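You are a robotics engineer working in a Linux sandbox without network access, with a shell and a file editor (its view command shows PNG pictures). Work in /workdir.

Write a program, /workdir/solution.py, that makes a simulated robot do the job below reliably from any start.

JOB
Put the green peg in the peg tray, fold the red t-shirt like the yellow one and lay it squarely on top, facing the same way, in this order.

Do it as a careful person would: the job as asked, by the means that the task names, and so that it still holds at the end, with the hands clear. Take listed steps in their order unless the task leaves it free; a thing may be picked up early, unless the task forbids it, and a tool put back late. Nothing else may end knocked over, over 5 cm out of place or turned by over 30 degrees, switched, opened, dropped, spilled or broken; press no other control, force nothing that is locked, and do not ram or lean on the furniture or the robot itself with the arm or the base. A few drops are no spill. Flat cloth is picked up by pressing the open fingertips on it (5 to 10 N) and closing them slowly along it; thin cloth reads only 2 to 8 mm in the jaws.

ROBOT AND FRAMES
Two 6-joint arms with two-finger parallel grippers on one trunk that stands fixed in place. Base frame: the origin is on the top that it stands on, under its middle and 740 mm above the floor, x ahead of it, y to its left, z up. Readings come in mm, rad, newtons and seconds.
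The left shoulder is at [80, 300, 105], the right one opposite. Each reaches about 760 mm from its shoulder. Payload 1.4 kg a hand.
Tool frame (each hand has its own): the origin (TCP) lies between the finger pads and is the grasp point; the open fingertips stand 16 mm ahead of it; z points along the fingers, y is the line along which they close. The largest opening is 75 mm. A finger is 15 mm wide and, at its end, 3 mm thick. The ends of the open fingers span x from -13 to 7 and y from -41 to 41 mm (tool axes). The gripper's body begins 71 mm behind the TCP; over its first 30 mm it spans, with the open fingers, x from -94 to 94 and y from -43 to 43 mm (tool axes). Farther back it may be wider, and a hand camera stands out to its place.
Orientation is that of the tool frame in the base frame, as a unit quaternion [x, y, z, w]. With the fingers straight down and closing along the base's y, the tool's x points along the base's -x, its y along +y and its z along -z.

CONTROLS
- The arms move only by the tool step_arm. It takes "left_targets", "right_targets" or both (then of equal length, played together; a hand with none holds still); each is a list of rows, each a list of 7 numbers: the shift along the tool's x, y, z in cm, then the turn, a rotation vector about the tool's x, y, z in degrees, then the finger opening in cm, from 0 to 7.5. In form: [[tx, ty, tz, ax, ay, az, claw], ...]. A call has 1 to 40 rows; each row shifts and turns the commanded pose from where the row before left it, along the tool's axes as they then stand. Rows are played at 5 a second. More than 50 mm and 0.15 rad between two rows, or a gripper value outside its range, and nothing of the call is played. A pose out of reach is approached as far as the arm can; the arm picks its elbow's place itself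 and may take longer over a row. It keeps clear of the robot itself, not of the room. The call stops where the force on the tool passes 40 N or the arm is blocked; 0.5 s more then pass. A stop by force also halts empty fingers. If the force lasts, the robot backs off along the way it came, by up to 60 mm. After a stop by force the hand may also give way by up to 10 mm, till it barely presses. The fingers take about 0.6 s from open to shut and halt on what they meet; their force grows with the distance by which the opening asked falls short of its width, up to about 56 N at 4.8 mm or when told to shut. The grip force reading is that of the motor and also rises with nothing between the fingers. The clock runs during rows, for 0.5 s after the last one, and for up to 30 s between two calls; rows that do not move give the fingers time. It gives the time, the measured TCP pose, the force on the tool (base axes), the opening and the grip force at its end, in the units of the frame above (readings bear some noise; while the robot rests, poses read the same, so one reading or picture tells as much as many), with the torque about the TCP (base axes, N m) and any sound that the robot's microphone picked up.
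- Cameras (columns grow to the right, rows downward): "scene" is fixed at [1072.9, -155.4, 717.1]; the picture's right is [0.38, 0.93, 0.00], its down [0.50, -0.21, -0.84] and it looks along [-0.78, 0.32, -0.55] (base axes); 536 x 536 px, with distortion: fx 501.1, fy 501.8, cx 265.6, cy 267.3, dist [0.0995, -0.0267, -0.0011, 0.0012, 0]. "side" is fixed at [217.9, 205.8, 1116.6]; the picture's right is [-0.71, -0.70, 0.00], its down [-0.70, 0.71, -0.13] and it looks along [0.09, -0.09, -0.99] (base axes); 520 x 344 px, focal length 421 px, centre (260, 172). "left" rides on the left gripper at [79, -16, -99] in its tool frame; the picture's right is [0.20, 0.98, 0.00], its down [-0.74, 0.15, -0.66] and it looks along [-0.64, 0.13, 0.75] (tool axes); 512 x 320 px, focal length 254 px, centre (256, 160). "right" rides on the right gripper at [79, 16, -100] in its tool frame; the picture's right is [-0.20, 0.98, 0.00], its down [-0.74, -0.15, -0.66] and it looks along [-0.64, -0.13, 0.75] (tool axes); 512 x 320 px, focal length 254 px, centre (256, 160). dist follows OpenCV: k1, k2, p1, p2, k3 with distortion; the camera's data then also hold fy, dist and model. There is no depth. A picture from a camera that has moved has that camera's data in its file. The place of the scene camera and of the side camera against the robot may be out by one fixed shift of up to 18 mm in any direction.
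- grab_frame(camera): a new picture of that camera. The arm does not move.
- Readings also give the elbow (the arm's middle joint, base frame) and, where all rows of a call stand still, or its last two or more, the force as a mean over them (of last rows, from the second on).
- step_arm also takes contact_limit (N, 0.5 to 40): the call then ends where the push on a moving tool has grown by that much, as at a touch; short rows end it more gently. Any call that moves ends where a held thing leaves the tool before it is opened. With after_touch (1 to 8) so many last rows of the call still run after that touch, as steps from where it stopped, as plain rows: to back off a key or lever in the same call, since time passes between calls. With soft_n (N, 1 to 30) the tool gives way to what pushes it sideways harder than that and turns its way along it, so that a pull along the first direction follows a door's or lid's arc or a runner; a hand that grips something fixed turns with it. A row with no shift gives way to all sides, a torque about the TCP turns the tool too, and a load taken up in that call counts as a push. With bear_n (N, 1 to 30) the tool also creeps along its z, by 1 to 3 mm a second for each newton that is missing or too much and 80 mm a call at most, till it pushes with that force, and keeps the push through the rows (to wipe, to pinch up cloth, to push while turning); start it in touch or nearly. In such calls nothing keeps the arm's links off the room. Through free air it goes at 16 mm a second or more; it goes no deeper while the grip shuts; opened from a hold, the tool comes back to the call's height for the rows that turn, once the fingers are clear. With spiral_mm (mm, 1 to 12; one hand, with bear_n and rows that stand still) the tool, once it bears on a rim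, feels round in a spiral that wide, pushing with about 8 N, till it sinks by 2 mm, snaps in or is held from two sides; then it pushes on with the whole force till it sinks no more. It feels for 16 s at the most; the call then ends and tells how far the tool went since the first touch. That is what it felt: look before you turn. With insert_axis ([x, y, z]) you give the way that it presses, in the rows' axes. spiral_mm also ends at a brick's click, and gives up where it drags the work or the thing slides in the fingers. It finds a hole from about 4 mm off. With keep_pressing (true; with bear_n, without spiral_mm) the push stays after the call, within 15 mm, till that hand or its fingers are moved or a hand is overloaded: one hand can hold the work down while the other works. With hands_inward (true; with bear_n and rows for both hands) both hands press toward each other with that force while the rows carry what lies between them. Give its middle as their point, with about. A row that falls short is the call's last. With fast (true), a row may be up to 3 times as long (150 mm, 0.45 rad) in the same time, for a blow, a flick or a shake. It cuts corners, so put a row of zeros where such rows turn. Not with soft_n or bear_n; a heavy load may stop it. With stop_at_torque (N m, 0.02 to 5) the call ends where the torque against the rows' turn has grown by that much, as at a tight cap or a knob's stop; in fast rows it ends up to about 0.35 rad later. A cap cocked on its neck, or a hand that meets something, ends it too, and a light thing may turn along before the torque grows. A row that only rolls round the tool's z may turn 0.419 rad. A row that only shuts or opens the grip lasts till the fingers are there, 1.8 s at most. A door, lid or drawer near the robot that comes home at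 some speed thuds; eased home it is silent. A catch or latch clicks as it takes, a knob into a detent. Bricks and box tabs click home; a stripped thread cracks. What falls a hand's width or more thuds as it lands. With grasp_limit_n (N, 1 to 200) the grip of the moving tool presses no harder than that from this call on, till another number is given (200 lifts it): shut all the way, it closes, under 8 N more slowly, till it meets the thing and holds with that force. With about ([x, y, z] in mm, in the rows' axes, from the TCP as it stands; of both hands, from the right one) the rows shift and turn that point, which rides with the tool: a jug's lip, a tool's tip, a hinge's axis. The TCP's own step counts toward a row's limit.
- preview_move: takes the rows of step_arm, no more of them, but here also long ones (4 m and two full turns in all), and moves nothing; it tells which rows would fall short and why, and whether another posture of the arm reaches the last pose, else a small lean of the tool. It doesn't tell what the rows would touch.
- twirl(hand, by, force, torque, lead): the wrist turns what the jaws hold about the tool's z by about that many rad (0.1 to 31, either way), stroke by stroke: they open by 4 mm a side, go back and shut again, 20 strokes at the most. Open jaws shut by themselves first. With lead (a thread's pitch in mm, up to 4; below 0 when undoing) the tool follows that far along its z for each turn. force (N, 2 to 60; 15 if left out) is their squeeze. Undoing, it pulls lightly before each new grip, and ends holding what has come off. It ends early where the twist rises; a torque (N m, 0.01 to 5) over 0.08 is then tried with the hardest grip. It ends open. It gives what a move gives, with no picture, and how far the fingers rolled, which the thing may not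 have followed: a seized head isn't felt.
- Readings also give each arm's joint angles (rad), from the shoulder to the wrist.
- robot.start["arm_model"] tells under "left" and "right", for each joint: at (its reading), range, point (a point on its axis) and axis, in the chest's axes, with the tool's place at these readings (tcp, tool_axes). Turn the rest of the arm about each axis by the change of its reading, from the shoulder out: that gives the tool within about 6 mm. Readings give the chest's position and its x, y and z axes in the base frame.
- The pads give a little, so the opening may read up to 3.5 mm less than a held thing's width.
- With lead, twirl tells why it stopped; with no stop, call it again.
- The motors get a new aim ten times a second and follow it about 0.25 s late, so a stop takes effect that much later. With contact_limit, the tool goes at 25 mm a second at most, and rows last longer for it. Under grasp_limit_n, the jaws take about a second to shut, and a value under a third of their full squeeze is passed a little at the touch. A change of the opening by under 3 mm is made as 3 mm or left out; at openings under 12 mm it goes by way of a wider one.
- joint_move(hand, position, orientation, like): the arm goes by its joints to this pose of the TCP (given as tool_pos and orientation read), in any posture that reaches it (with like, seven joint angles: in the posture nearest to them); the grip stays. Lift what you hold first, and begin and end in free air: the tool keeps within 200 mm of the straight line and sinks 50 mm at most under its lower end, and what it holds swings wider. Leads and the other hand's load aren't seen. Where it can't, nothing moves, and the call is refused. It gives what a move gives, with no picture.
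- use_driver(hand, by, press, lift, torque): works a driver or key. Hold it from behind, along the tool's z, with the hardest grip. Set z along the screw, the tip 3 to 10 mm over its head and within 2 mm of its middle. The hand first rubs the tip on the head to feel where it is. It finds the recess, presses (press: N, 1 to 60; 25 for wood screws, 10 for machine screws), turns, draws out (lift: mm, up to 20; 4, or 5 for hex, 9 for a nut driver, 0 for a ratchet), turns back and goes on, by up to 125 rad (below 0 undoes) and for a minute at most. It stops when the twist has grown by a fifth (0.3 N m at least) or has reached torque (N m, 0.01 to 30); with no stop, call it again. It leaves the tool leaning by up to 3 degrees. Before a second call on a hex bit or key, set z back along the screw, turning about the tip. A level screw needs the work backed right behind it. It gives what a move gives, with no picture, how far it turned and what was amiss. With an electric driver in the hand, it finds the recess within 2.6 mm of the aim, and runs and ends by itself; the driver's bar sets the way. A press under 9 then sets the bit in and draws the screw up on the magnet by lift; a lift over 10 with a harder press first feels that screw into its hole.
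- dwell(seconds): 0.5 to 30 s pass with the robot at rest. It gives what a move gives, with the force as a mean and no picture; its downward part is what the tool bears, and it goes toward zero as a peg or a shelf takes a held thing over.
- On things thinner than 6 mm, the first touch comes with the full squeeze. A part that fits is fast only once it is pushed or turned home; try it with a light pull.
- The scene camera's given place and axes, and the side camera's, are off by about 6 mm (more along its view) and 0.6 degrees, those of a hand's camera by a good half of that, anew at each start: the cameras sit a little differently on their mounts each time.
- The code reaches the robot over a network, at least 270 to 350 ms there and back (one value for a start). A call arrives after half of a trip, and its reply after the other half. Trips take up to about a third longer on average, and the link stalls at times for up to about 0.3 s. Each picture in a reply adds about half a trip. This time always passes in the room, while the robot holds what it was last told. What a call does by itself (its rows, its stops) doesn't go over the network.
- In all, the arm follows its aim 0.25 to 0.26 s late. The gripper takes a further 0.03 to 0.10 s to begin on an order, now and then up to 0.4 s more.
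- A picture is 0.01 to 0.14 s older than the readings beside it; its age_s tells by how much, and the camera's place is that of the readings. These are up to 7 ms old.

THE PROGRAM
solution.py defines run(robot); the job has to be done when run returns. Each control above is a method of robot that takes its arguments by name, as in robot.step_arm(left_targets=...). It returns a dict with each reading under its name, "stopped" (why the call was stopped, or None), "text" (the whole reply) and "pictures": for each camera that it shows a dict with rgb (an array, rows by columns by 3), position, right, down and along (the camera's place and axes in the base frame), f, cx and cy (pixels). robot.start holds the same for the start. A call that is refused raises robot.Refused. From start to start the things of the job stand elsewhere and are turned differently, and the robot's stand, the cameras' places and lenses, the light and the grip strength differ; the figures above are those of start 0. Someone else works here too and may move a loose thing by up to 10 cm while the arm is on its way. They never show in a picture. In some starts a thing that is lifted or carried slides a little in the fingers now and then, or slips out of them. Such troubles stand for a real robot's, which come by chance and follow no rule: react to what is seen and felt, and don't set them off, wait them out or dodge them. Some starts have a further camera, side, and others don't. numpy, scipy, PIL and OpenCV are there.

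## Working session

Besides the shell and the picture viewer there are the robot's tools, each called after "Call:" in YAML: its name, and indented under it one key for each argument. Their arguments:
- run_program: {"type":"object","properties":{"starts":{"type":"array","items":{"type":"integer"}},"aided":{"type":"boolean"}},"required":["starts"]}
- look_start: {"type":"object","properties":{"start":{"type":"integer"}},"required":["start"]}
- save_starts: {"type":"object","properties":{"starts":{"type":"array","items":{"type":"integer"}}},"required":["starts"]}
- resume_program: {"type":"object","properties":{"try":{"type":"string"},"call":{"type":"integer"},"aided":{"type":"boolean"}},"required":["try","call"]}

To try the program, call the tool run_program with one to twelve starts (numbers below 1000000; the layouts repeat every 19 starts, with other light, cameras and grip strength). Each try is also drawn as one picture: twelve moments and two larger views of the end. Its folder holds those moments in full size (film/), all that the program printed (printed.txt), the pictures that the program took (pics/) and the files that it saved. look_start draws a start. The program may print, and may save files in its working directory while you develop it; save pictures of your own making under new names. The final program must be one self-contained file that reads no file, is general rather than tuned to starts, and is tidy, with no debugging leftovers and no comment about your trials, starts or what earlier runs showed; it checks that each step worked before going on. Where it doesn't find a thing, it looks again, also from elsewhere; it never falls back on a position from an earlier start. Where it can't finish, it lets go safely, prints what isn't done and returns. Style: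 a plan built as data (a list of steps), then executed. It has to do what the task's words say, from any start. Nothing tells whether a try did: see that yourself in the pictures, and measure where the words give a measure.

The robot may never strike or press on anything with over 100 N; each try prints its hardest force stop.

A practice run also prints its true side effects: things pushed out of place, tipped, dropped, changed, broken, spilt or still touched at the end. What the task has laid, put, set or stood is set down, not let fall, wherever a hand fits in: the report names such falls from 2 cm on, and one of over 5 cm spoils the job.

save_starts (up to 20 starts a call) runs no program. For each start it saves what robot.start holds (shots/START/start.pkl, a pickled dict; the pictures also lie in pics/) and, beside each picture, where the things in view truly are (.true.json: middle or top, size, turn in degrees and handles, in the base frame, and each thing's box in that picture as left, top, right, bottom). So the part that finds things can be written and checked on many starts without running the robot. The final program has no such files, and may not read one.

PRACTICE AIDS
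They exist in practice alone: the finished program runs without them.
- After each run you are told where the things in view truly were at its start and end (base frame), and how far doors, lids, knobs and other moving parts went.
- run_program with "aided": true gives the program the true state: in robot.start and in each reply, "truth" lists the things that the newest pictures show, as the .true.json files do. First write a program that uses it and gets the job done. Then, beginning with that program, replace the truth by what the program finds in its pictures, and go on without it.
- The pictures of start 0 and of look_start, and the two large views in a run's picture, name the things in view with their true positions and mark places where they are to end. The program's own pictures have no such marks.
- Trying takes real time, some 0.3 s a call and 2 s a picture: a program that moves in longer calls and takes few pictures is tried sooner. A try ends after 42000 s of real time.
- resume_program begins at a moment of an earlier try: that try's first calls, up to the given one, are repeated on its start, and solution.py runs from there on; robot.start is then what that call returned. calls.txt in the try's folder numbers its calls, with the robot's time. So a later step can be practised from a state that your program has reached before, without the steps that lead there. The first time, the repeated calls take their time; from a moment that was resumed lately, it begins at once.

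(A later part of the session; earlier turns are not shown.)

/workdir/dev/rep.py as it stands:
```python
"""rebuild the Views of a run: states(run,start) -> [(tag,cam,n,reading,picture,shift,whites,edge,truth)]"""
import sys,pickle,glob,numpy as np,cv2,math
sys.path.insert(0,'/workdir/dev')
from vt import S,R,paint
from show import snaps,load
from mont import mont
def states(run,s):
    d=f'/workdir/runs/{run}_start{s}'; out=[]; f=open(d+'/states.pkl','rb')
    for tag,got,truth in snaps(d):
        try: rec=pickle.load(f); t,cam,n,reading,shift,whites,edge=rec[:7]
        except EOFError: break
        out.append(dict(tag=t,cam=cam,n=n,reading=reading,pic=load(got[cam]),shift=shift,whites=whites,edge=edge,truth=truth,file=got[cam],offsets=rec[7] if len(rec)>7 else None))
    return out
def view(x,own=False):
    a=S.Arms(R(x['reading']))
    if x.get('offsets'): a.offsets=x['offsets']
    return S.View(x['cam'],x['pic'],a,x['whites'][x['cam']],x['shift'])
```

```bash
cd /workdir; cmp solution.py dev/solution_068.py && echo same; cat dev/fin2.py; python3 dev/fin2.py 068
```

```text
same
"""python3 dev/fin2.py RUN [starts]: unaided runs; packet (after laying, at the end) against the yellow seen before laying"""
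import sys,os,pickle; sys.path.insert(0,'/workdir/dev')
from rep import *
run=sys.argv[1]; only=sys.argv[2:]; ims=[]
base=pickle.load(open('/workdir/shots/0/start.pkl','rb')); arms=S.Arms(R(base)); arms.posture=lambda hands=S.HANDS: S.PARKED
def fmap(v,c,z): return v.map([c],z)
def fit(field,z):
    field=field.copy(); field[S.GRID[...,1]>-20]=np.minimum(field[S.GRID[...,1]>-20],0)
    o=S.blobs(field,6000); c,a=o[0].mean(0),math.pi/2
    for step,reach in ((4,70),(1,8)): c,a,_=S.fit_shape(field,S.FOLDED,c,a+np.radians(step*np.arange(-7,8)),reach,200)
    return c,a
def crop(v,c,a,z=55,k=1.3):
    up=S.toward(a); rt=-S.left_of(up); Y,X=np.meshgrid(np.arange(150,-150,-1/k),np.arange(-130,130,1/k),indexing='ij')
    im=cv2.remap(v.picture['rgb'][:,:,::-1].copy(),v.pixels(c*S.FLAT+X[...,None]*rt+Y[...,None]*up+z*S.UP),None,cv2.INTER_CUBIC)
    return np.uint8(np.clip(im*(170/max(1,np.percentile(im,80))),0,255)),lambda x,y:(int((x+130)*k),int((150-y)*k))
for d in sorted(glob.glob(f'/workdir/runs/{run}_start*'),key=lambda d:int(d.split('start')[1])):
    s=d.split('start')[1]
    if only and s not in only: continue
    fs=sorted(glob.glob(d+'/pics/*.png')); cam=os.environ.get('CAM') or fs[-1].split('_')[-1][:-4]
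    hand=max(i for i,f in enumerate(fs) if f.endswith('right.png'))
    V=lambda f:S.View(cam,load(f),arms)
    pre=V([f for f in fs[:hand] if f.endswith(cam+'.png')][-1]); after=[f for f in fs[hand:] if f.endswith(cam+'.png')]; lay=V(after[0]); end=V(after[-1])
    c,a=fit(fmap(pre,'yellow',39),39); up=S.toward(a); rt=-S.left_of(up)
    o=S.blobs(fmap(lay,'red',52)*(S.GRID[...,1]<0),8000)[0]; x,y=(o-c)@rt,(o-c)@up
    E=lambda p,m:(np.median(p[m&(p<0)]),np.median(p[m&(p>0)]))
    xs,ys=E(x,abs(y)<70),E(y,abs(x)<60); n,cl=lay.collar(c*S.FLAT+(ys[1]-2)*up+60*S.UP,up,36); n=n+c
    print(f'{s:>4} {cam:5} pics {len(fs)} edges L R B T (+ = outside the yellow 176x216): {-xs[0]-88:+4.0f} {xs[1]-88:+4.0f} {-ys[0]-108:+4.0f} {ys[1]-108:+4.0f}  extremes {-x.min()-88:+4.0f} {x.max()-88:+4.0f} {-y.min()-108:+4.0f} {y.max()-108:+4.0f}  size {np.ptp(x):.0f} {np.ptp(y):.0f} collar {(n-c)@rt:+3.0f} {(n-c)@up:+4.0f} {cl:.2f} yaw {math.degrees(a):.0f}')
    im,px=crop(lay,c,a); cv2.rectangle(im,px(-88,108),px(88,-108),(0,255,255),1); cv2.putText(im,s,(5,15),0,0.55,(0,255,255),1); ims.append(im)
    try: c2,a2=fit(fmap(end,'red',55),55)
    except IndexError: c2,a2=c,a
    im,px=crop(end,c2,a2); cv2.putText(im,s+' end',(5,15),0,0.55,(0,255,255),1); ims.append(im)
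for k in range(0,len(ims),12): cv2.imwrite(f'/workdir/dev/o{k//12}.png',mont(ims[k:k+12],4))
 635 side  pics 55 edges L R B T (+ = outside the yellow 176x216):   +4   +6  +14   -5  extremes   +6   +8  +18   +0  size 190 234 collar  -2   -0 0.41 yaw 90
 636 side  pics 51 edges L R B T (+ = outside the yellow 176x216):   +7   +5   +4   +3  extremes   +9   +7   +6  +11  size 191 233 collar  -6   -0 0.63 yaw 95
 637 side  pics 46 edges L R B T (+ = outside the yellow 176x216):   -4  +16   -0   +6  extremes   +1  +18   +4   +9  size 195 228 collar +14   +0 0.34 yaw 95
numpy/_core/fromnumeric.py:3860: RuntimeWarning: Mean of empty slice.
  return _methods._mean(a, axis=axis, dtype=dtype,
numpy/_core/_methods.py:144: RuntimeWarning: invalid value encountered in scalar divide
  ret = ret.dtype.type(ret / rcount)
Traceback (most recent call last):
  File "/workdir/dev/fin2.py", line 26, in <module>
    xs,ys=E(x,abs(y)<70),E(y,abs(x)<60); n,cl=lay.collar(c*S.FLAT+(ys[1]-2)*up+60*S.UP,up,36); n=n+c
                                              ~~~~~~~~~~^^^^^^^^^^^^^^^^^^^^^^^^^^^^^^^^^^^^^
  File "/workdir/solution.py", line 548, in collar
    light = cv2.GaussianBlur(self.tones[..., 2], (0, 0), 0.7 * self.picture["f"] / distance)
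cv2.error: OpenCV(4.12.0) /io/opencv/modules/imgproc/src/smooth.dispatch.cpp:293: error: (-215:Assertion failed) ksize.width > 0 && ksize.width % 2 == 1 && ksize.height > 0 && ksize.height % 2 == 1 in function 'createGaussianKernels'
```

```bash
cd /workdir; python3 dev/fin2.py 068 635 636 637 639 640 641 642 643 644 645 646 2>&1 | tail -12; ls runs/068_start638/pics | tr '\n' ' '; cat runs/068_start638/printed.txt
```

```text
 635 side  pics 55 edges L R B T (+ = outside the yellow 176x216):   +4   +6  +14   -5  extremes   +6   +8  +18   +0  size 190 234 collar  -2   -0 0.41 yaw 90
 636 side  pics 51 edges L R B T (+ = outside the yellow 176x216):   +7   +5   +4   +3  extremes   +9   +7   +6  +11  size 191 233 collar  -6   -0 0.63 yaw 95
 637 side  pics 46 edges L R B T (+ = outside the yellow 176x216):   -4  +16   -0   +6  extremes   +1  +18   +4   +9  size 195 228 collar +14   +0 0.34 yaw 95
 639 side  pics 45 edges L R B T (+ = outside the yellow 176x216):   +1  +10   +5   +8  extremes   +3  +13   +9  +13  size 192 237 collar  -6   +0 0.59 yaw 88
 640 side  pics 44 edges L R B T (+ = outside the yellow 176x216):  +12   +4   -0  +11  extremes  +14   +6   +7  +18  size 196 241 collar +14   +0 0.26 yaw 93
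 641 side  pics 49 edges L R B T (+ = outside the yellow 176x216):   +5   +8  +10   -8  extremes   +6  +12  +15   -0  size 194 231 collar -18   +0 0.27 yaw 95
 642 side  pics 52 edges L R B T (+ = outside the yellow 176x216):   +8   +2   +9   +0  extremes  +15   +6  +14   +7  size 196 237 collar -10   +0 0.43 yaw 95
 643 side  pics 43 edges L R B T (+ = outside the yellow 176x216):  +12   -4   -2   +9  extremes  +20   +3   +1  +15  size 199 232 collar  -8   +0 0.68 yaw 91
 644 side  pics 59 edges L R B T (+ = outside the yellow 176x216):   +7   +5  -14  +11  extremes   +9  +10   -7  +19  size 195 228 collar +12   -0 0.81 yaw 86
 645 side  pics 41 edges L R B T (+ = outside the yellow 176x216):  +14   +4   +4   +1  extremes  +14   +8   +8   +8  size 198 232 collar  -2   -0 0.74 yaw 90
 646 side  pics 45 edges L R B T (+ = outside the yellow 176x216):   -3   +9   +8   +7  extremes   -2  +13  +10  +12  size 187 238 collar  -2   +0 0.54 yaw 95
000_left.json 000_left.png 000_right.json 000_right.png 000_scene.json 000_scene.png 000_side.json 000_side.png 003_left.json 003_left.png 004_right.json 004_right.png 007_side.json 007_side.png 008_scene.json 008_scene.png 009_side.json 009_side.png 011_left.json 011_left.png 014_left.json 014_left.png 016_left.json 016_left.png 019_side.json 019_side.png 020_scene.json 020_scene.png 023_left.json 023_left.png 026_left.json 026_left.png 031_left.json 031_left.png 038_side.json 038_side.png 041_left.json 041_left.png 043_left.json 043_left.png 046_left.json 046_left.png 049_side.json 049_side.png 050_scene.json 050_scene.png 053_right.json 053_right.png 054_left.json 054_left.png 065_side.json 065_side.png 067_right.json 067_right.png 069_left.json 069_left.png 081_side.json 081_side.png 083_left.json 083_left.png 084_right.json 084_right.png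 095_side.json 095_side.png 097_left.json 097_left.png 099_left.json 099_left.png 102_left.json 102_left.png 104_side.json 104_side.png 105_scene.json 105_scene.png 110_side.json 110_side.png 111_scene.json 111_scene.png 113_side.json 113_side.png 114_scene.json 114_scene.png 116_side.json 116_side.png 117_scene.json 117_scene.png 119_side.json 119_side.png 120_scene.json 120_scene.png 122_side.json 122_side.png 123_scene.json 123_scene.png 125_side.json 125_side.png 126_scene.json 126_scene.png 128_side.json 128_side.png 129_scene.json 129_scene.png 131_side.json 131_side.png 132_scene.json 132_scene.png 134_side.json 134_side.png 135_scene.json 135_scene.png 137_side.json 137_side.png 138_scene.json 138_scene.png 140_side.json 140_side.png 141_scene.json 141_scene.png 143_side.json 143_side.png 144_scene.json 144_scene.png 147_side.json 147_side.png 151_left.json 151_left.png 152_right.json 152_right.png 156_right.json 156_right.png 157_left.json 157_left.png 168_side.json 168_side.png 186_side.json 186_side.png 188_left.json 188_left.png 191_left.json 191_left.png 193_left.json 193_left.png 195_side.json 195_side.png 196_scene.json 196_scene.png Done.
```

View /workdir/runs/068_start638/film.png

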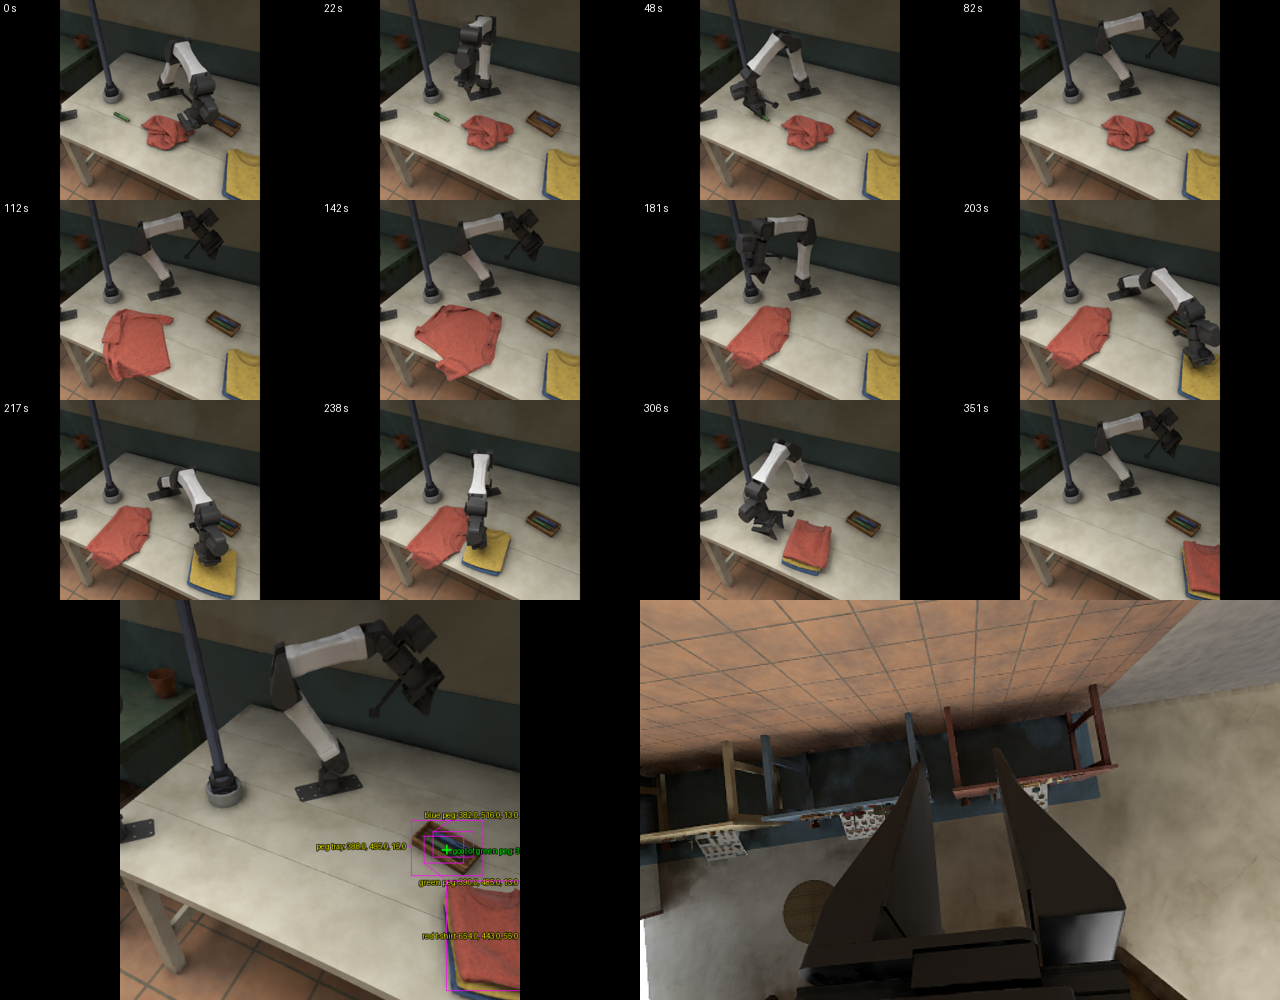

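```bash
cd /workdir; CAM=side python3 dev/fin2.py 068 2>&1 | tail -12; cat dev/tri.py | head -30
```

```text
 635 side  pics 55 edges L R B T (+ = outside the yellow 176x216):   +4   +6  +14   -5  extremes   +6   +8  +18   +0  size 190 234 collar  -2   -0 0.41 yaw 90
 636 side  pics 51 edges L R B T (+ = outside the yellow 176x216):   +7   +5   +4   +3  extremes   +9   +7   +6  +11  size 191 233 collar  -6   -0 0.63 yaw 95
 637 side  pics 46 edges L R B T (+ = outside the yellow 176x216):   -4  +16   -0   +6  extremes   +1  +18   +4   +9  size 195 228 collar +14   +0 0.34 yaw 95
 638 side  pics 73 edges L R B T (+ = outside the yellow 176x216):   -4  +12   -2   +8  extremes   -2  +17   +2  +16  size 192 234 collar  +8   -0 0.48 yaw 98
 639 side  pics 45 edges L R B T (+ = outside the yellow 176x216):   +1  +10   +5   +8  extremes   +3  +13   +9  +13  size 192 237 collar  -6   +0 0.59 yaw 88
 640 side  pics 44 edges L R B T (+ = outside the yellow 176x216):  +12   +4   -0  +11  extremes  +14   +6   +7  +18  size 196 241 collar +14   +0 0.26 yaw 93
 641 side  pics 49 edges L R B T (+ = outside the yellow 176x216):   +5   +8  +10   -8  extremes   +6  +12  +15   -0  size 194 231 collar -18   +0 0.27 yaw 95
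 642 side  pics 52 edges L R B T (+ = outside the yellow 176x216):   +8   +2   +9   +0  extremes  +15   +6  +14   +7  size 196 237 collar -10   +0 0.43 yaw 95
 643 side  pics 43 edges L R B T (+ = outside the yellow 176x216):  +12   -4   -2   +9  extremes  +20   +3   +1  +15  size 199 232 collar  -8   +0 0.68 yaw 91
 644 side  pics 59 edges L R B T (+ = outside the yellow 176x216):   +7   +5  -14  +11  extremes   +9  +10   -7  +19  size 195 228 collar +12   -0 0.81 yaw 86
 645 side  pics 41 edges L R B T (+ = outside the yellow 176x216):  +14   +4   +4   +1  extremes  +14   +8   +8   +8  size 198 232 collar  -2   -0 0.74 yaw 90
 646 side  pics 45 edges L R B T (+ = outside the yellow 176x216):   -3   +9   +8   +7  extremes   -2  +13  +10  +12  size 187 238 collar  -2   +0 0.54 yaw 95
"""python3 dev/tri.py RUN [starts]: spread, halved and laid state of each start side by side"""
import sys,os,pickle; sys.path.insert(0,'/workdir/dev')
from rep import *
base=pickle.load(open('/workdir/shots/0/start.pkl','rb')); arms=S.Arms(R(base)); arms.posture=lambda hands=S.HANDS: S.PARKED
def calls(d): return open(d+'/calls.txt').read().splitlines()
def states_of(d):
    fs=sorted(glob.glob(d+'/pics/*.png')); cam=fs[-1].split('_')[-1][:-4]
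    rights=[i for i,f in enumerate(fs) if f.endswith('right.png')]
    ov=[(i,f) for i,f in enumerate(fs) if f.endswith(cam+'.png')]
    out=[]
    for i,f in ov[2:]:
        v=S.View(cam,load(f),arms); b=S.blobs(v.map(['red'],3),8000)
        out.append((i,f,v,cv2.contourArea(np.float32(b[0][:,:2])) if b else 0,b[0] if b else None))
    big=[k for k,o in enumerate(out) if o[3]>100000]
    sp=out[big[-1]]; hv=out[big[-1]+1]
    lay=[o for o in out if o[0]>rights[-1]][0]
    return sp,hv,lay
def rect(v,x0,x1,y0,y1,z,k=1.):
    Y,X=np.meshgrid(np.arange(y1,y0,-1/k),np.arange(x0,x1,1/k),indexing='ij')
    im=cv2.remap(v.picture['rgb'][:,:,::-1].copy(),v.pixels(np.dstack([X,Y,X*0+z])),None,cv2.INTER_CUBIC)
    return np.uint8(np.clip(im*(215/np.percentile(im,90)),0,255))
if __name__=='__main__':
    run=sys.argv[1]; only=sys.argv[2:]; ims=[]
    for d in sorted(glob.glob(f'/workdir/runs/{run}_start*'),key=lambda d:int(d.split('start')[1])):
        s=d.split('start')[1]
        if only and s not in only: continue
        try: sp,hv,lay=states_of(d)
        except Exception as e: print(s,e); continue
        c=lay[4].mean(0); h=hv[4].mean(0)
        im=np.hstack([rect(sp[2],30,560,-430,40,4,.8),rect(hv[2],h[0]-150,h[0]+150,-430,40,6,.8),rect(lay[2],c[0]-125,c[0]+125,c[1]-156.6,c[1]+156.6,55,1.2)[:376]])
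```

View /workdir/dev/o0.png

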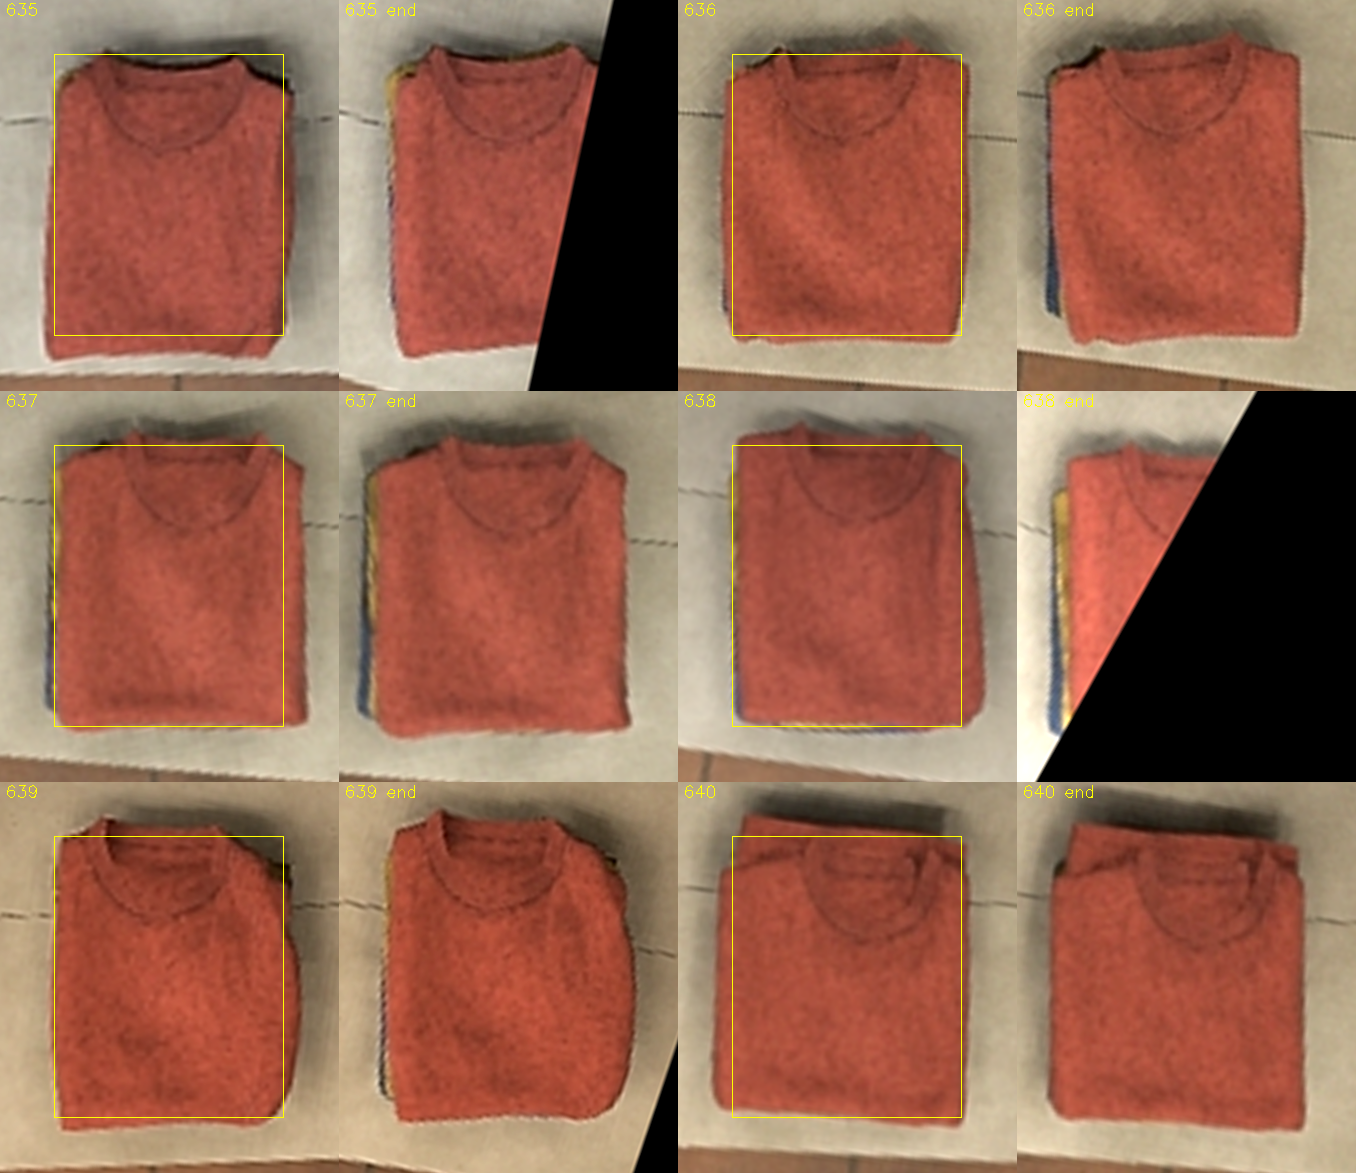

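View /workdir/dev/o1.png

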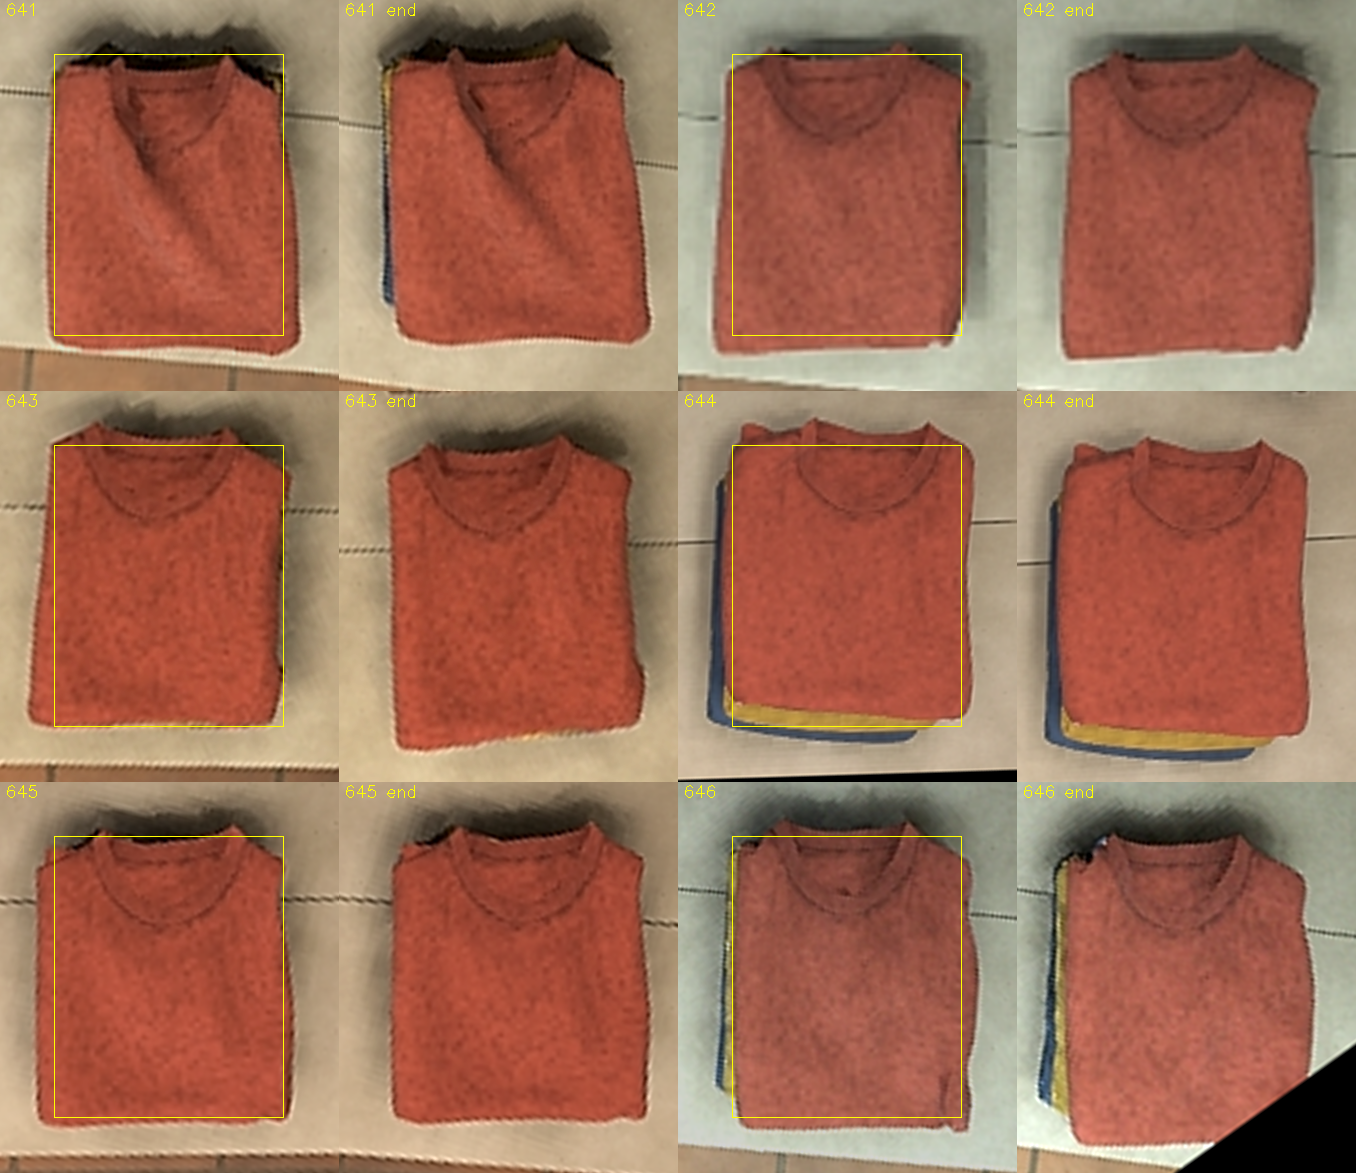

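```bash
cd /workdir; tail -8 dev/tri.py; python3 dev/tri.py 068 640 641 644 645 2>&1 | tail; ls -t dev/*.png | head -3; sed -n "$(grep -n 'def fold_in_half' src/5_job.py | cut -d: -f1),\$p" src/5_job.py
```

```text
        s=d.split('start')[1]
        if only and s not in only: continue
        try: sp,hv,lay=states_of(d)
        except Exception as e: print(s,e); continue
        c=lay[4].mean(0); h=hv[4].mean(0)
        im=np.hstack([rect(sp[2],30,560,-430,40,4,.8),rect(hv[2],h[0]-150,h[0]+150,-430,40,6,.8),rect(lay[2],c[0]-125,c[0]+125,c[1]-156.6,c[1]+156.6,55,1.2)[:376]])
        cv2.putText(im,f'{s} L{int(s)%19}',(5,22),0,0.7,(255,0,0),2); ims.append(im)
    for k in range(0,len(ims),12): cv2.imwrite(f'/workdir/dev/o{k//12}.png',mont(ims[k:k+12],2))
dev/o0.png
dev/o1.png
dev/f1.png
    def fold_in_half(self):
        """Lift the t-shirt by the line across its middle and lay it down with the hem half underneath."""
        if self.middle is not None and not self.lies_spread():
            raise Stuck("the t-shirt lies neither spread nor halved")
        (outline, up, neck, _), edge = self.lie(), self.edge
        across, middle = left_of(up), neck - HALF_LENGTH * up
        right, left = (crossing(outline, middle, side * across) - 22 * side * across for side in (-1, 1))
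        right += across * max(0, edge + 26 - right[1])
        beside = (neck - right) @ across
        left = right + across * min(np.clip(beside - 164 - edge, 185, 265), length(left - right))
        pinches = {"left": Pinch(left + 3 * UP, up, 42, least=2.9),
                   "right": Pinch(right + 3 * UP, up, 42, 8 * across, 2.9)}
        span, start = length(left - right) + 12, (left + right) / 2
        inmost = np.clip(edge + 80 + length(left - right) - beside, -108, -80)
        end = at(max(103, 172 + 0.75 * inmost), inmost - span / 2)
        top = end + 260 * ALONG
        lift = [Station(pair((1 - part) * start + part * top + height * UP, bearing(across) - part * bearing(up), span),
                        -part * bearing(up), hinge=across)
                for part, height in ((0, 50), (0.05, 120), (0.3, 200), (0.7, 255), (1, 252))]
        way = [(228, 222, 0.24), (185, 190, 0.48), (135, 152, 0.6), (75, 100, 0.6), (28, 45, 0.6), (0, 20, 0.6)]
        laying = [Station(pair(end + ahead * ALONG + height * UP, math.pi / 2, span), -bearing(up), -UP + lean * ALONG, across)
                  for ahead, height, lean in way]
        self.take(pinches, [Leg(lift + laying, 0)])
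        self.middle = end + 100 * ALONG + ((neck - start) @ across + 48) * INWARD
        self.lead([Leg(lift, 0, 40)])
        self.lead([Leg(laying, 0, 32)])
        self.release(laying[-1], 30, -26 * ALONG)

    def misses_at_pile(self, ending):
        """Touch the pile in the attitude of the ending posture, and see from its edges how far each hand misses there."""
        arms, pile, misses = self.arms, self.pile, {}
        middle = sum(pose_of(hand, joints)[0] for hand, joints in ending.items()) / 2
        self.touch(arms.shifted(ending, pile.centre * FLAT - 45 * left_of(toward(pile.angle)) + PILE_TOP * UP - middle), 0, 5)
        for hand in HANDS:
            tip = arms.pose(hand)[0]
            rise = np.clip(tip[2] - PILE_TOP, -25, 25)
            seen = self.map(["yellow"], PILE_TOP + rise - 7, [self.grab(hand)])
            misses[hand] = self.displacement(seen, "yellow", pile.centre[2], tip, np.zeros(3)) + (rise + 3) * UP
        arms.park()
        return misses

    def lies_on_pile(self):
        """Whether the t-shirt's edges lie at the pile's, and its collar, if it can be made out, in the middle."""
        if not self.laid:
            return False
        local, up = (self.cloth(PACKET_TOP) - self.pile.centre) @ turned(self.pile.angle), toward(self.pile.angle)
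        ends = np.percentile(local[:, :2], (4, 96), axis=0) * [[-1], [1]]
        aside, clarity = self.views[0].collar(self.pile.centre * FLAT + (ends[1, 0] - 5) * up + PACKET_TOP * UP, up, 60)
        return np.abs(ends - np.divide(self.pile.size, 2)).max() < 25 and (length(aside) < 30 or clarity < 0.2)

    def half(self):
        outline = self.cloth(8)
        fold, side = line_through(stretch(outline, crossing(outline, self.middle, -ALONG), -100, 60))
        up = -left_of(side)
        tip = farthest(outline[np.abs((outline - self.middle) @ side + 48) < 28], up - 0.25 * side)
        neck = self.middle + ((tip - self.middle) @ up - 8) * up + 8 * UP
        aside, clarity = self.views[0].collar(neck, up, 36)
        return Half(fold, up, side, neck + aside * (clarity > 0.2))

    def side_pinches(self, half):
        """The two pinches on the line along which the nearer side is folded."""
        fold, up, side, neck = half
        foot = fold + side * ((neck - fold) @ side - SIDE_FOLD) + 22 * up
        foot += side * np.clip(self.edge + 30 - min(foot[1], foot[1] + SIDE_SPAN * up[1]), 0, 14)
        return {"right": Pinch(foot + 4 * UP, side, 50, 8 * up, 3.2, pointing=0.45 * up - UP),
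                "left": Pinch(foot + SIDE_SPAN * up + 4 * UP, -side, 50, -15 * up, 4.3, pointing=-0.3 * up - UP)}

    def way_to_pile(self, half, start):
        """The stations that lift the t-shirt from start, draw its far side onto the pile, and lay its middle back."""
        fold, up, side, neck = half
        heading, taut = self.pile.angle - 0.04, SIDE_SPAN + 8
        collar, across, turn = toward(heading), left_of(toward(heading)), heading - bearing(up)
        centre = self.pile.centre * FLAT + PILE_TOP * UP + collar * (21 + (taut - (neck - fold) @ up) / 2)

        def station(beyond, height, lead=0.0):
            places = pair(centre + beyond * across + height * UP + 21 * lead * collar, heading, taut)
            places["right"] += 8 * lead * (across + UP)
            return Station(places, turn, hinge=up)

        far = np.clip(self.pile.centre[0] - 500, -95, -65)
        inward = [station(*one) for one in ((far, 330), (far / 2, 290), (25, 225, 0.5), (85, 212, 1), (124, 186, 1), (137, 164, 1))]
        outward = [station(*one) for one in ((86, 159, 1), (22, 103, 0.7), (4, 54, 0.3), (-42, 42), (-65, 24))]
        top = sum(inward[0].places.values()) / 2
        lift = [Station(pair((1 - part) * start + part * top * FLAT + back * side + rise * top[2] * UP,
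                             bearing(up) + swing * turn, SIDE_SPAN + 4), swing * turn, hinge=up)
                for part, back, rise, swing in ((0, 5, 0.15, 0), (0, 25, 0.4, 0), (0.1, 60, 0.7, 0.05), (0.4, 50, 0.95, 0.35),
                                                (0.7, 25, 1, 0.7))]
        return lift, inward, outward, across

    def lay_on_pile(self):
        """Lift the halved t-shirt by one side fold, and lay it on the pile with both its sides underneath."""
        if self.laid or not self.lies_halved():
            raise Stuck("the t-shirt lies neither halved on the table nor squarely on the pile")
        half = self.half()
        posture, self.pinches = self.stance(self.side_pinches(half), ways=(1,))
        lift, inward, outward, across = self.way_to_pile(half, sum(pinch.point for pinch in self.pinches.values()) / 2 * FLAT)
        goals = [{hand: goal_at(one, hand, pinch, 0) for hand, pinch in self.pinches.items()} for one in lift + inward + outward]
        there = self.misses_at_pile(self.arms.through(posture, goals)[0][-1])

        view = self.line_up(posture, 6, {"left": 50 * half.side + 18 * half.up + 22 * UP})["left"]
        aside, clarity = view.collar(half.neck + self.misses["left"], half.up, 30)
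        if clarity > 0.25:
            self.misses = {"left": self.misses["left"] + aside, "right": self.misses["right"] + aside / 2}
        self.pinch(posture)
        self.lead([Leg(lift[:3], 0, 40)])
        self.misses = there
        self.lead([Leg(lift[3:] + inward[:1], 0, 40)])
        self.lead([Leg(inward[1:], 0, 30)])
        self.lead([Leg(outward, 0, 28)])
        self.laid = True
        self.release(outward[-1], 32, -26 * across)


# ---------------------------------------------------------------------------------- the plan

# A step: what it achieves, how, how to tell that it is done, and the earlier step without which it is left out.
Step = namedtuple("Step", "words act done needs", defaults=(None,))
TRIES = 5

PLAN = [
    Step("put the green peg in the tray", Job.put_peg, Job.peg_in_tray),
    Step("make room for the red t-shirt", Job.make_room, Job.has_room),
    Step("open the heap", Job.open_heap, Job.heap_is_open, Job.make_room),
    Step("spread the t-shirt face up", Job.spread, Job.lies_spread, Job.open_heap),
    Step("fold it in half", Job.fold_in_half, Job.lies_halved, Job.spread),
    Step("bring the pile within reach of both hands", Job.fetch_pile, Job.pile_is_near, Job.fold_in_half),
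    Step("fold its sides and lay it squarely on the pile", Job.lay_on_pile, Job.lies_on_pile, Job.fetch_pile),
    Step("put the pile back in its place", Job.return_pile, Job.pile_is_home),
]


def work_at(job, step):
    """Work at a step until it is seen to be done.  Returns what stood in its way, or None."""
    trouble, fresh = None, bool(job.views)
    for job.goes in range(TRIES + 1):
        try:
            if trouble:
                job.let_go()
            if trouble or not fresh:
                job.look(isinstance(trouble, Unseen))
            trouble, fresh = None, False
            if step.done(job):
                return None
            if job.goes < TRIES:
                step.act(job)
        except Stuck as reason:
            return reason
        except (Setback, ValueError, IndexError, cv2.error) as error:
            trouble = error
    return trouble or "it did not come out right"


def execute(job):
    undone = {}
    for step in PLAN:
        trouble = "an earlier step failed" if step.needs in undone else work_at(job, step)
        if trouble:
            undone[step.act] = "Not done: %s (%s)." % (step.words, trouble)
    print("\n".join(undone.values()) or "Done.")
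```

View /workdir/dev/o0.png

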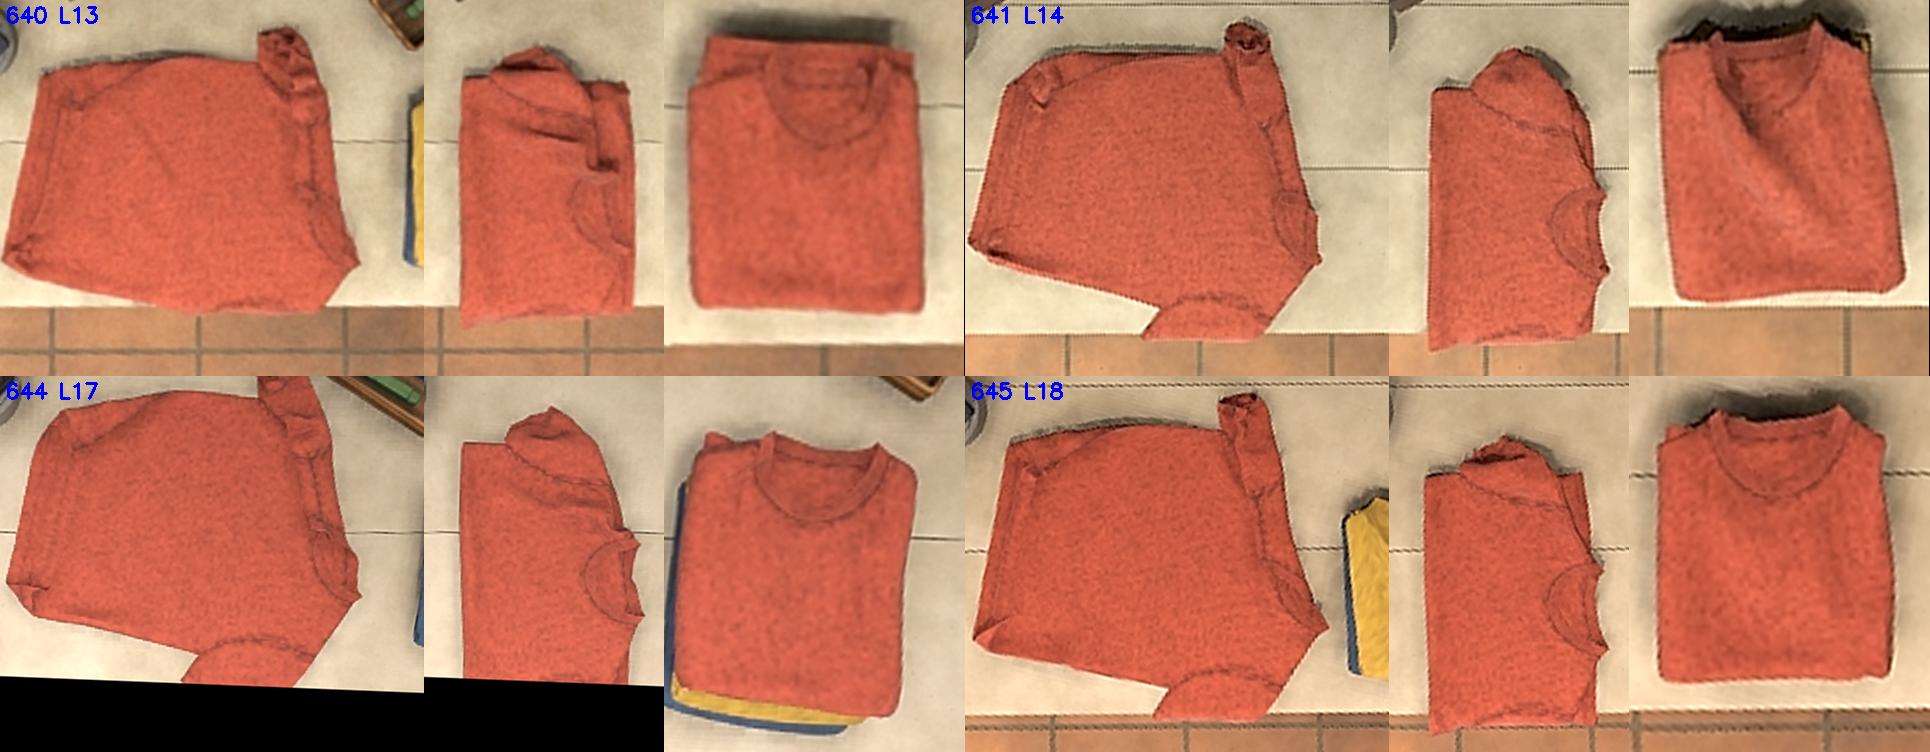

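```bash
cd /workdir; cat dev/halfstats.py; cat dev/slant.py; sed -n "$(grep -n 'def heap_is_open' src/5_job.py | cut -d: -f1),$(grep -n 'def fold_in_half' src/5_job.py | cut -d: -f1)p" src/5_job.py; sed -n "$(grep -n 'def lie(' src/5_job.py | cut -d: -f1),+25p" src/5_job.py; grep -n "HALF_LENGTH" src/*.py
```

```text
import sys; runs=sys.argv[1:]; sys.argv=['x','none']
exec(open('/workdir/dev/tri.py').read().split("if __name__")[0])
exec(open('/workdir/dev/fin2.py').read().split("for d in sorted")[0].split("def fmap",1)[1].join(["def fmap",""]))
import json
class J(S.Job):
    def __init__(s,v): s.views=[v]; s.edge=v.front_edge(); s.offset=np.zeros(3)
def collar2(v,near,up):
    best=None
    for dd in range(-28,29,2):
        src=S.View.collar
        a,c=COL(v,near+dd*up,up,40)
        if best is None or c>best[0]: best=(c,dd,a)
    return best
import inspect,textwrap
code=textwrap.dedent(inspect.getsource(S.View.collar)).replace('np.arange(-14, 15, CELL)','np.arange(-30, 31, CELL)').replace('return left_of(up) * ((centres[best] - near) @ left_of(up)),','return centres[best],').replace('- 0.1 * (','- 0.02 * (')
ns=dict(vars(S)); exec(code,ns); COL=ns['collar']
rows=[]
for run in runs:
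  for d in sorted(glob.glob(f'/workdir/runs/{run}_start*'),key=lambda d:int(d.split('start')[1])):
    s=d.split('start')[1]
    if s in ('588','576','580','583'): continue
    sp,hv,lay=states_of(d)
    L=J(sp[2]).lie(); j=J(hv[2]); o=j.cloth(8); x0=np.percentile(o[:,0],3)
    fold,side=S.line_through(S.stretch(o,S.crossing(o,S.at(x0+100,j.edge+130),-S.ALONG),-100,60)); up=-S.left_of(side)
    c,cl=COL(hv[2],fold+side*((S.at(0,j.edge+125)-fold)@side)+212*up+8*S.UP,up,50)
    tip=S.farthest(o[np.abs((o-c)@side+48)<28],up-0.25*side)
    ends=[((o[np.abs((o-c)@side-k)<6]-fold)@up).max() for k in (-90,0,90)]
    fs=sorted(glob.glob(d+'/pics/*.png')); cam=fs[-1].split('_')[-1][:-4]
    hand=max(i for i,f in enumerate(fs) if f.endswith('right.png'))
    pre=S.View(cam,load([f for f in fs[:hand] if f.endswith(cam+'.png')][-1]),arms); pc,pa=fit(fmap(pre,'yellow',39),39)
    u=S.toward(pa); ol=S.blobs(fmap(lay[2],'red',52)*(S.GRID[...,1]<0),8000)[0]; x,y=(ol-pc)@S.left_of(u),(ol-pc)@u
    B=-np.median(y[(abs(x)<60)&(y<0)])-108; T=np.median(y[(abs(x)<60)&(y>0)])-108
    n=int(os.path.basename(hv[1])[:3])-int(os.path.basename(sp[1])[:3])
    r=[L.length,math.degrees(S.bearing(L.up)),math.degrees(S.bearing(up)),(c-fold)@up,(tip-fold)@up,*ends,B,T,j.edge,n]; rows.append([int(s)]+r)
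    print(s,'L%-2d'%(int(s)%19),'spread len %3.0f up %+3.0f | halved up %+3.0f collar %3.0f tip %3.0f ends %3.0f %3.0f %3.0f | B %+3.0f T %+3.0f edge %4.0f gap %d'%tuple(r),'cl %.2f'%cl,flush=True)
a=np.array(rows); np.save('/workdir/dev/halfstats.npy',a); np.set_printoptions(precision=2,suppress=True,linewidth=200)
print('mean',a.mean(0)[1:]); print('sd',a.std(0)[1:]); print('corr with collar',np.corrcoef(a.T)[4][1:]); print('corr with B',np.corrcoef(a.T)[9][1:])
"""python3 dev/slant.py RUN...: side edges of the laid packet at its fold end and collar end"""
import sys; runs=sys.argv[1:]; sys.argv=['x','none']
src=open('/workdir/dev/fin2.py').read().split("for d in sorted")[0]; exec(src)
rows=[]
for run in runs:
  for d in sorted(glob.glob(f'/workdir/runs/{run}_start*'),key=lambda d:int(d.split('start')[1])):
    s=d.split('start')[1]
    if s in ('588','576','580','583'): continue
    fs=sorted(glob.glob(d+'/pics/*.png')); cam=fs[-1].split('_')[-1][:-4]
    hand=max(i for i,f in enumerate(fs) if f.endswith('right.png'))
    V=lambda f:S.View(cam,load(f),arms)
    pre=V([f for f in fs[:hand] if f.endswith(cam+'.png')][-1]); after=[f for f in fs[hand:] if f.endswith(cam+'.png')]; lay=V(after[-1] if os.environ.get('LAST') else after[0])
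    c,a=fit(fmap(pre,'yellow',39),39); up=S.toward(a); rt=-S.left_of(up)
    o=S.blobs(fmap(lay,'red',52)*(S.GRID[...,1]<0),8000)[0]; x,y=(o-c)@rt,(o-c)@up
    f=lambda sg,y0:np.median(sg*x[(sg*x>50)&(abs(y-y0)<10)])-88
    g=lambda sg,x0:np.median(sg*y[(sg*y>60)&(abs(x-x0)<10)])-108
    r=[f(-1,-75),f(-1,0),f(-1,70),f(1,-75),f(1,0),f(1,70),g(-1,-55),g(-1,55)]; rows.append(r)
    print(s,'L fold/mid/collar %+3.0f %+3.0f %+3.0f  R %+3.0f %+3.0f %+3.0f  B left/right %+3.0f %+3.0f'%tuple(r),'widths %3.0f %3.0f'%(176+r[0]+r[3],176+r[2]+r[5]),'yaw',round(math.degrees(a)))
print('mean',np.nanmean(rows,0).round(1),'sd',np.nanstd(rows,0).round(1))
    def heap_is_open(self):
        return cv2.contourArea(np.float32(self.cloth()[:, :2])) > 68000

    def open_heap(self):
        """Lift the heap by its far ends, let it hang past the table's edge and draw it back over that edge.

        The left hand keeps to the flank of its end, so that it takes no second fold with it.
        """
        outline, edge = self.cloth(2, 20), self.edge
        gaps = np.linalg.norm(outline[::2, None] - outline[::2], axis=2)
        ends = sorted(outline[::2][list(np.unravel_index(gaps.argmax(), gaps.shape))], key=lambda end: end @ at(1, 1))
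        ends = [farthest(outline, end - other) for end, other in (ends, ends[::-1])]
        line = unit(ends[1] - ends[0])
        flank = crossing(outline, ends[1] - 18 * line, left_of(line))
        pinches = {"right": Pinch(ends[0] + 14 * line + UP, line, 55, 10 * line),
                   "left": Pinch(flank - 10 * left_of(line) + UP, left_of(line), 55, -10 * line)}
        span, middle, last = gaps.max() + 25, np.clip(self.room() - 280, 200, 230), min(edge + 305, -50)
        way = [(edge - 75, 315, 0), (edge - 75, 185, 0), (edge - 20, 75, 0), (edge + 80, 38, 0), (edge + 180, 36, 0.04),
               (last - 37, 30, 0.14), (last, 10, 0.2)]
        stations = [Station(pair(at(middle, inward, up), angle, span - 2 * index), angle - bearing(line))
                    for index, (inward, up, angle) in enumerate(way)]
        route = [Leg(lifting(pinches, stations[0].places, -bearing(line)) + stations, 0)]
        self.take(pinches, route, 14)
        self.lead(route)
        self.release(stations[-1], 50)

    def lie(self):
        outline = self.cloth()
        corner = farthest(outline, at(-1, -0.8))
        seam, along_seam = line_through(stretch(outline, corner, -40, -190))
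        hem, along_hem = line_through(stretch(outline, corner, 40, 190))
        up = unit(along_seam - left_of(along_hem))
        neck = farthest(outline[np.abs((outline - seam) @ left_of(up) - 105) < 45], up - 0.25 * left_of(up))
        return Lie(outline, up, neck, abs((neck - hem) @ left_of(along_hem)))

    def lies_spread(self):
        return self.spreads > 0 and self.lie().length > (372 if self.spreads < 3 else 335)

    def spread(self):
        """Hang the t-shirt from a hem corner and the sleeve on its side, and draw it face up over the table's edge."""
        outline, edge = self.cloth(), self.edge
        sleeve = farthest(outline[outline[:, 0] > outline[:, 0].mean()], at(0.5, 1))
        hem = farthest(outline, at(-1, 0.9)) if self.spreads else farthest(outline[outline[:, 1] < edge + 180], at(1, -0.35))
        line = unit(sleeve - hem)
        if hem[1] < edge + 10:
            hem = hem + line * (edge + 10 - hem[1]) / line[1]
        inside = left_of(line) * np.sign(left_of(line) @ (outline.mean(0) - hem))
        pinches = {"right": Pinch(hem + 20 * inside + 28 * line + 3 * UP, line, 46, 8 * inside, sweep=23 * line),
                   "left": Pinch(sleeve + 20 * inward_at(outline, sleeve) + 2 * UP, left_of(line), 46,
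                                 8 * inward_at(outline, sleeve))}
        span = max(length(pinches["right"].point + 23 * line - pinches["left"].point) - 5, 290)
        rise, last, start = 50, min(edge + 305, -45), np.clip(self.room() - 420, 100, 130)
        way = [(edge - 70, 310, 0, rise), (edge - 70, 180, 0, rise), (edge - 25, 70, 0.45 * rise, 0.8 * rise),
               (edge + 70, 38, 0.85 * rise, 0.45 * rise), (edge + 190, 36, rise, 15), (last - 35, 30, rise, 5), (last, 10, rise, 0)]
        stations = []
        for inward, up, ahead, above in way:
            ahead = min(ahead, 0.5 * (start + span - 245) - 72 - inward)
            along = math.sqrt(span ** 2 - ahead ** 2 - above ** 2)
            stations.append(Station({"right": at(start, inward, up), "left": at(start + along, inward + ahead, up + above)},
                                    math.atan2(ahead, along) - bearing(line)))
        route = [Leg(lifting(pinches, stations[0].places, -bearing(line)) + stations, 0)]
        self.take(pinches, route)
        self.spreads += 1
        self.lead(route)
        self.release(stations[-1], 46)

    def lies_halved(self):
        return self.middle is not None and 190 < np.ptp(np.percentile(self.cloth(8)[:, 0], (2, 98))) < 285

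    def fold_in_half(self):
    def lie(self):
        outline = self.cloth()
        corner = farthest(outline, at(-1, -0.8))
        seam, along_seam = line_through(stretch(outline, corner, -40, -190))
        hem, along_hem = line_through(stretch(outline, corner, 40, 190))
        up = unit(along_seam - left_of(along_hem))
        neck = farthest(outline[np.abs((outline - seam) @ left_of(up) - 105) < 45], up - 0.25 * left_of(up))
        return Lie(outline, up, neck, abs((neck - hem) @ left_of(along_hem)))

    def lies_spread(self):
        return self.spreads > 0 and self.lie().length > (372 if self.spreads < 3 else 335)

    def spread(self):
        """Hang the t-shirt from a hem corner and the sleeve on its side, and draw it face up over the table's edge."""
        outline, edge = self.cloth(), self.edge
        sleeve = farthest(outline[outline[:, 0] > outline[:, 0].mean()], at(0.5, 1))
        hem = farthest(outline, at(-1, 0.9)) if self.spreads else farthest(outline[outline[:, 1] < edge + 180], at(1, -0.35))
        line = unit(sleeve - hem)
        if hem[1] < edge + 10:
            hem = hem + line * (edge + 10 - hem[1]) / line[1]
        inside = left_of(line) * np.sign(left_of(line) @ (outline.mean(0) - hem))
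        pinches = {"right": Pinch(hem + 20 * inside + 28 * line + 3 * UP, line, 46, 8 * inside, sweep=23 * line),
                   "left": Pinch(sleeve + 20 * inward_at(outline, sleeve) + 2 * UP, left_of(line), 46,
                                 8 * inward_at(outline, sleeve))}
        span = max(length(pinches["right"].point + 23 * line - pinches["left"].point) - 5, 290)
        rise, last, start = 50, min(edge + 305, -45), np.clip(self.room() - 420, 100, 130)
src/5_job.py:7:HALF_LENGTH, SIDE_FOLD, SIDE_SPAN, PILE_PRESS = 221.0, 90.0, 133.0, 14.0
src/5_job.py:319:        across, middle = left_of(up), neck - HALF_LENGTH * up
```

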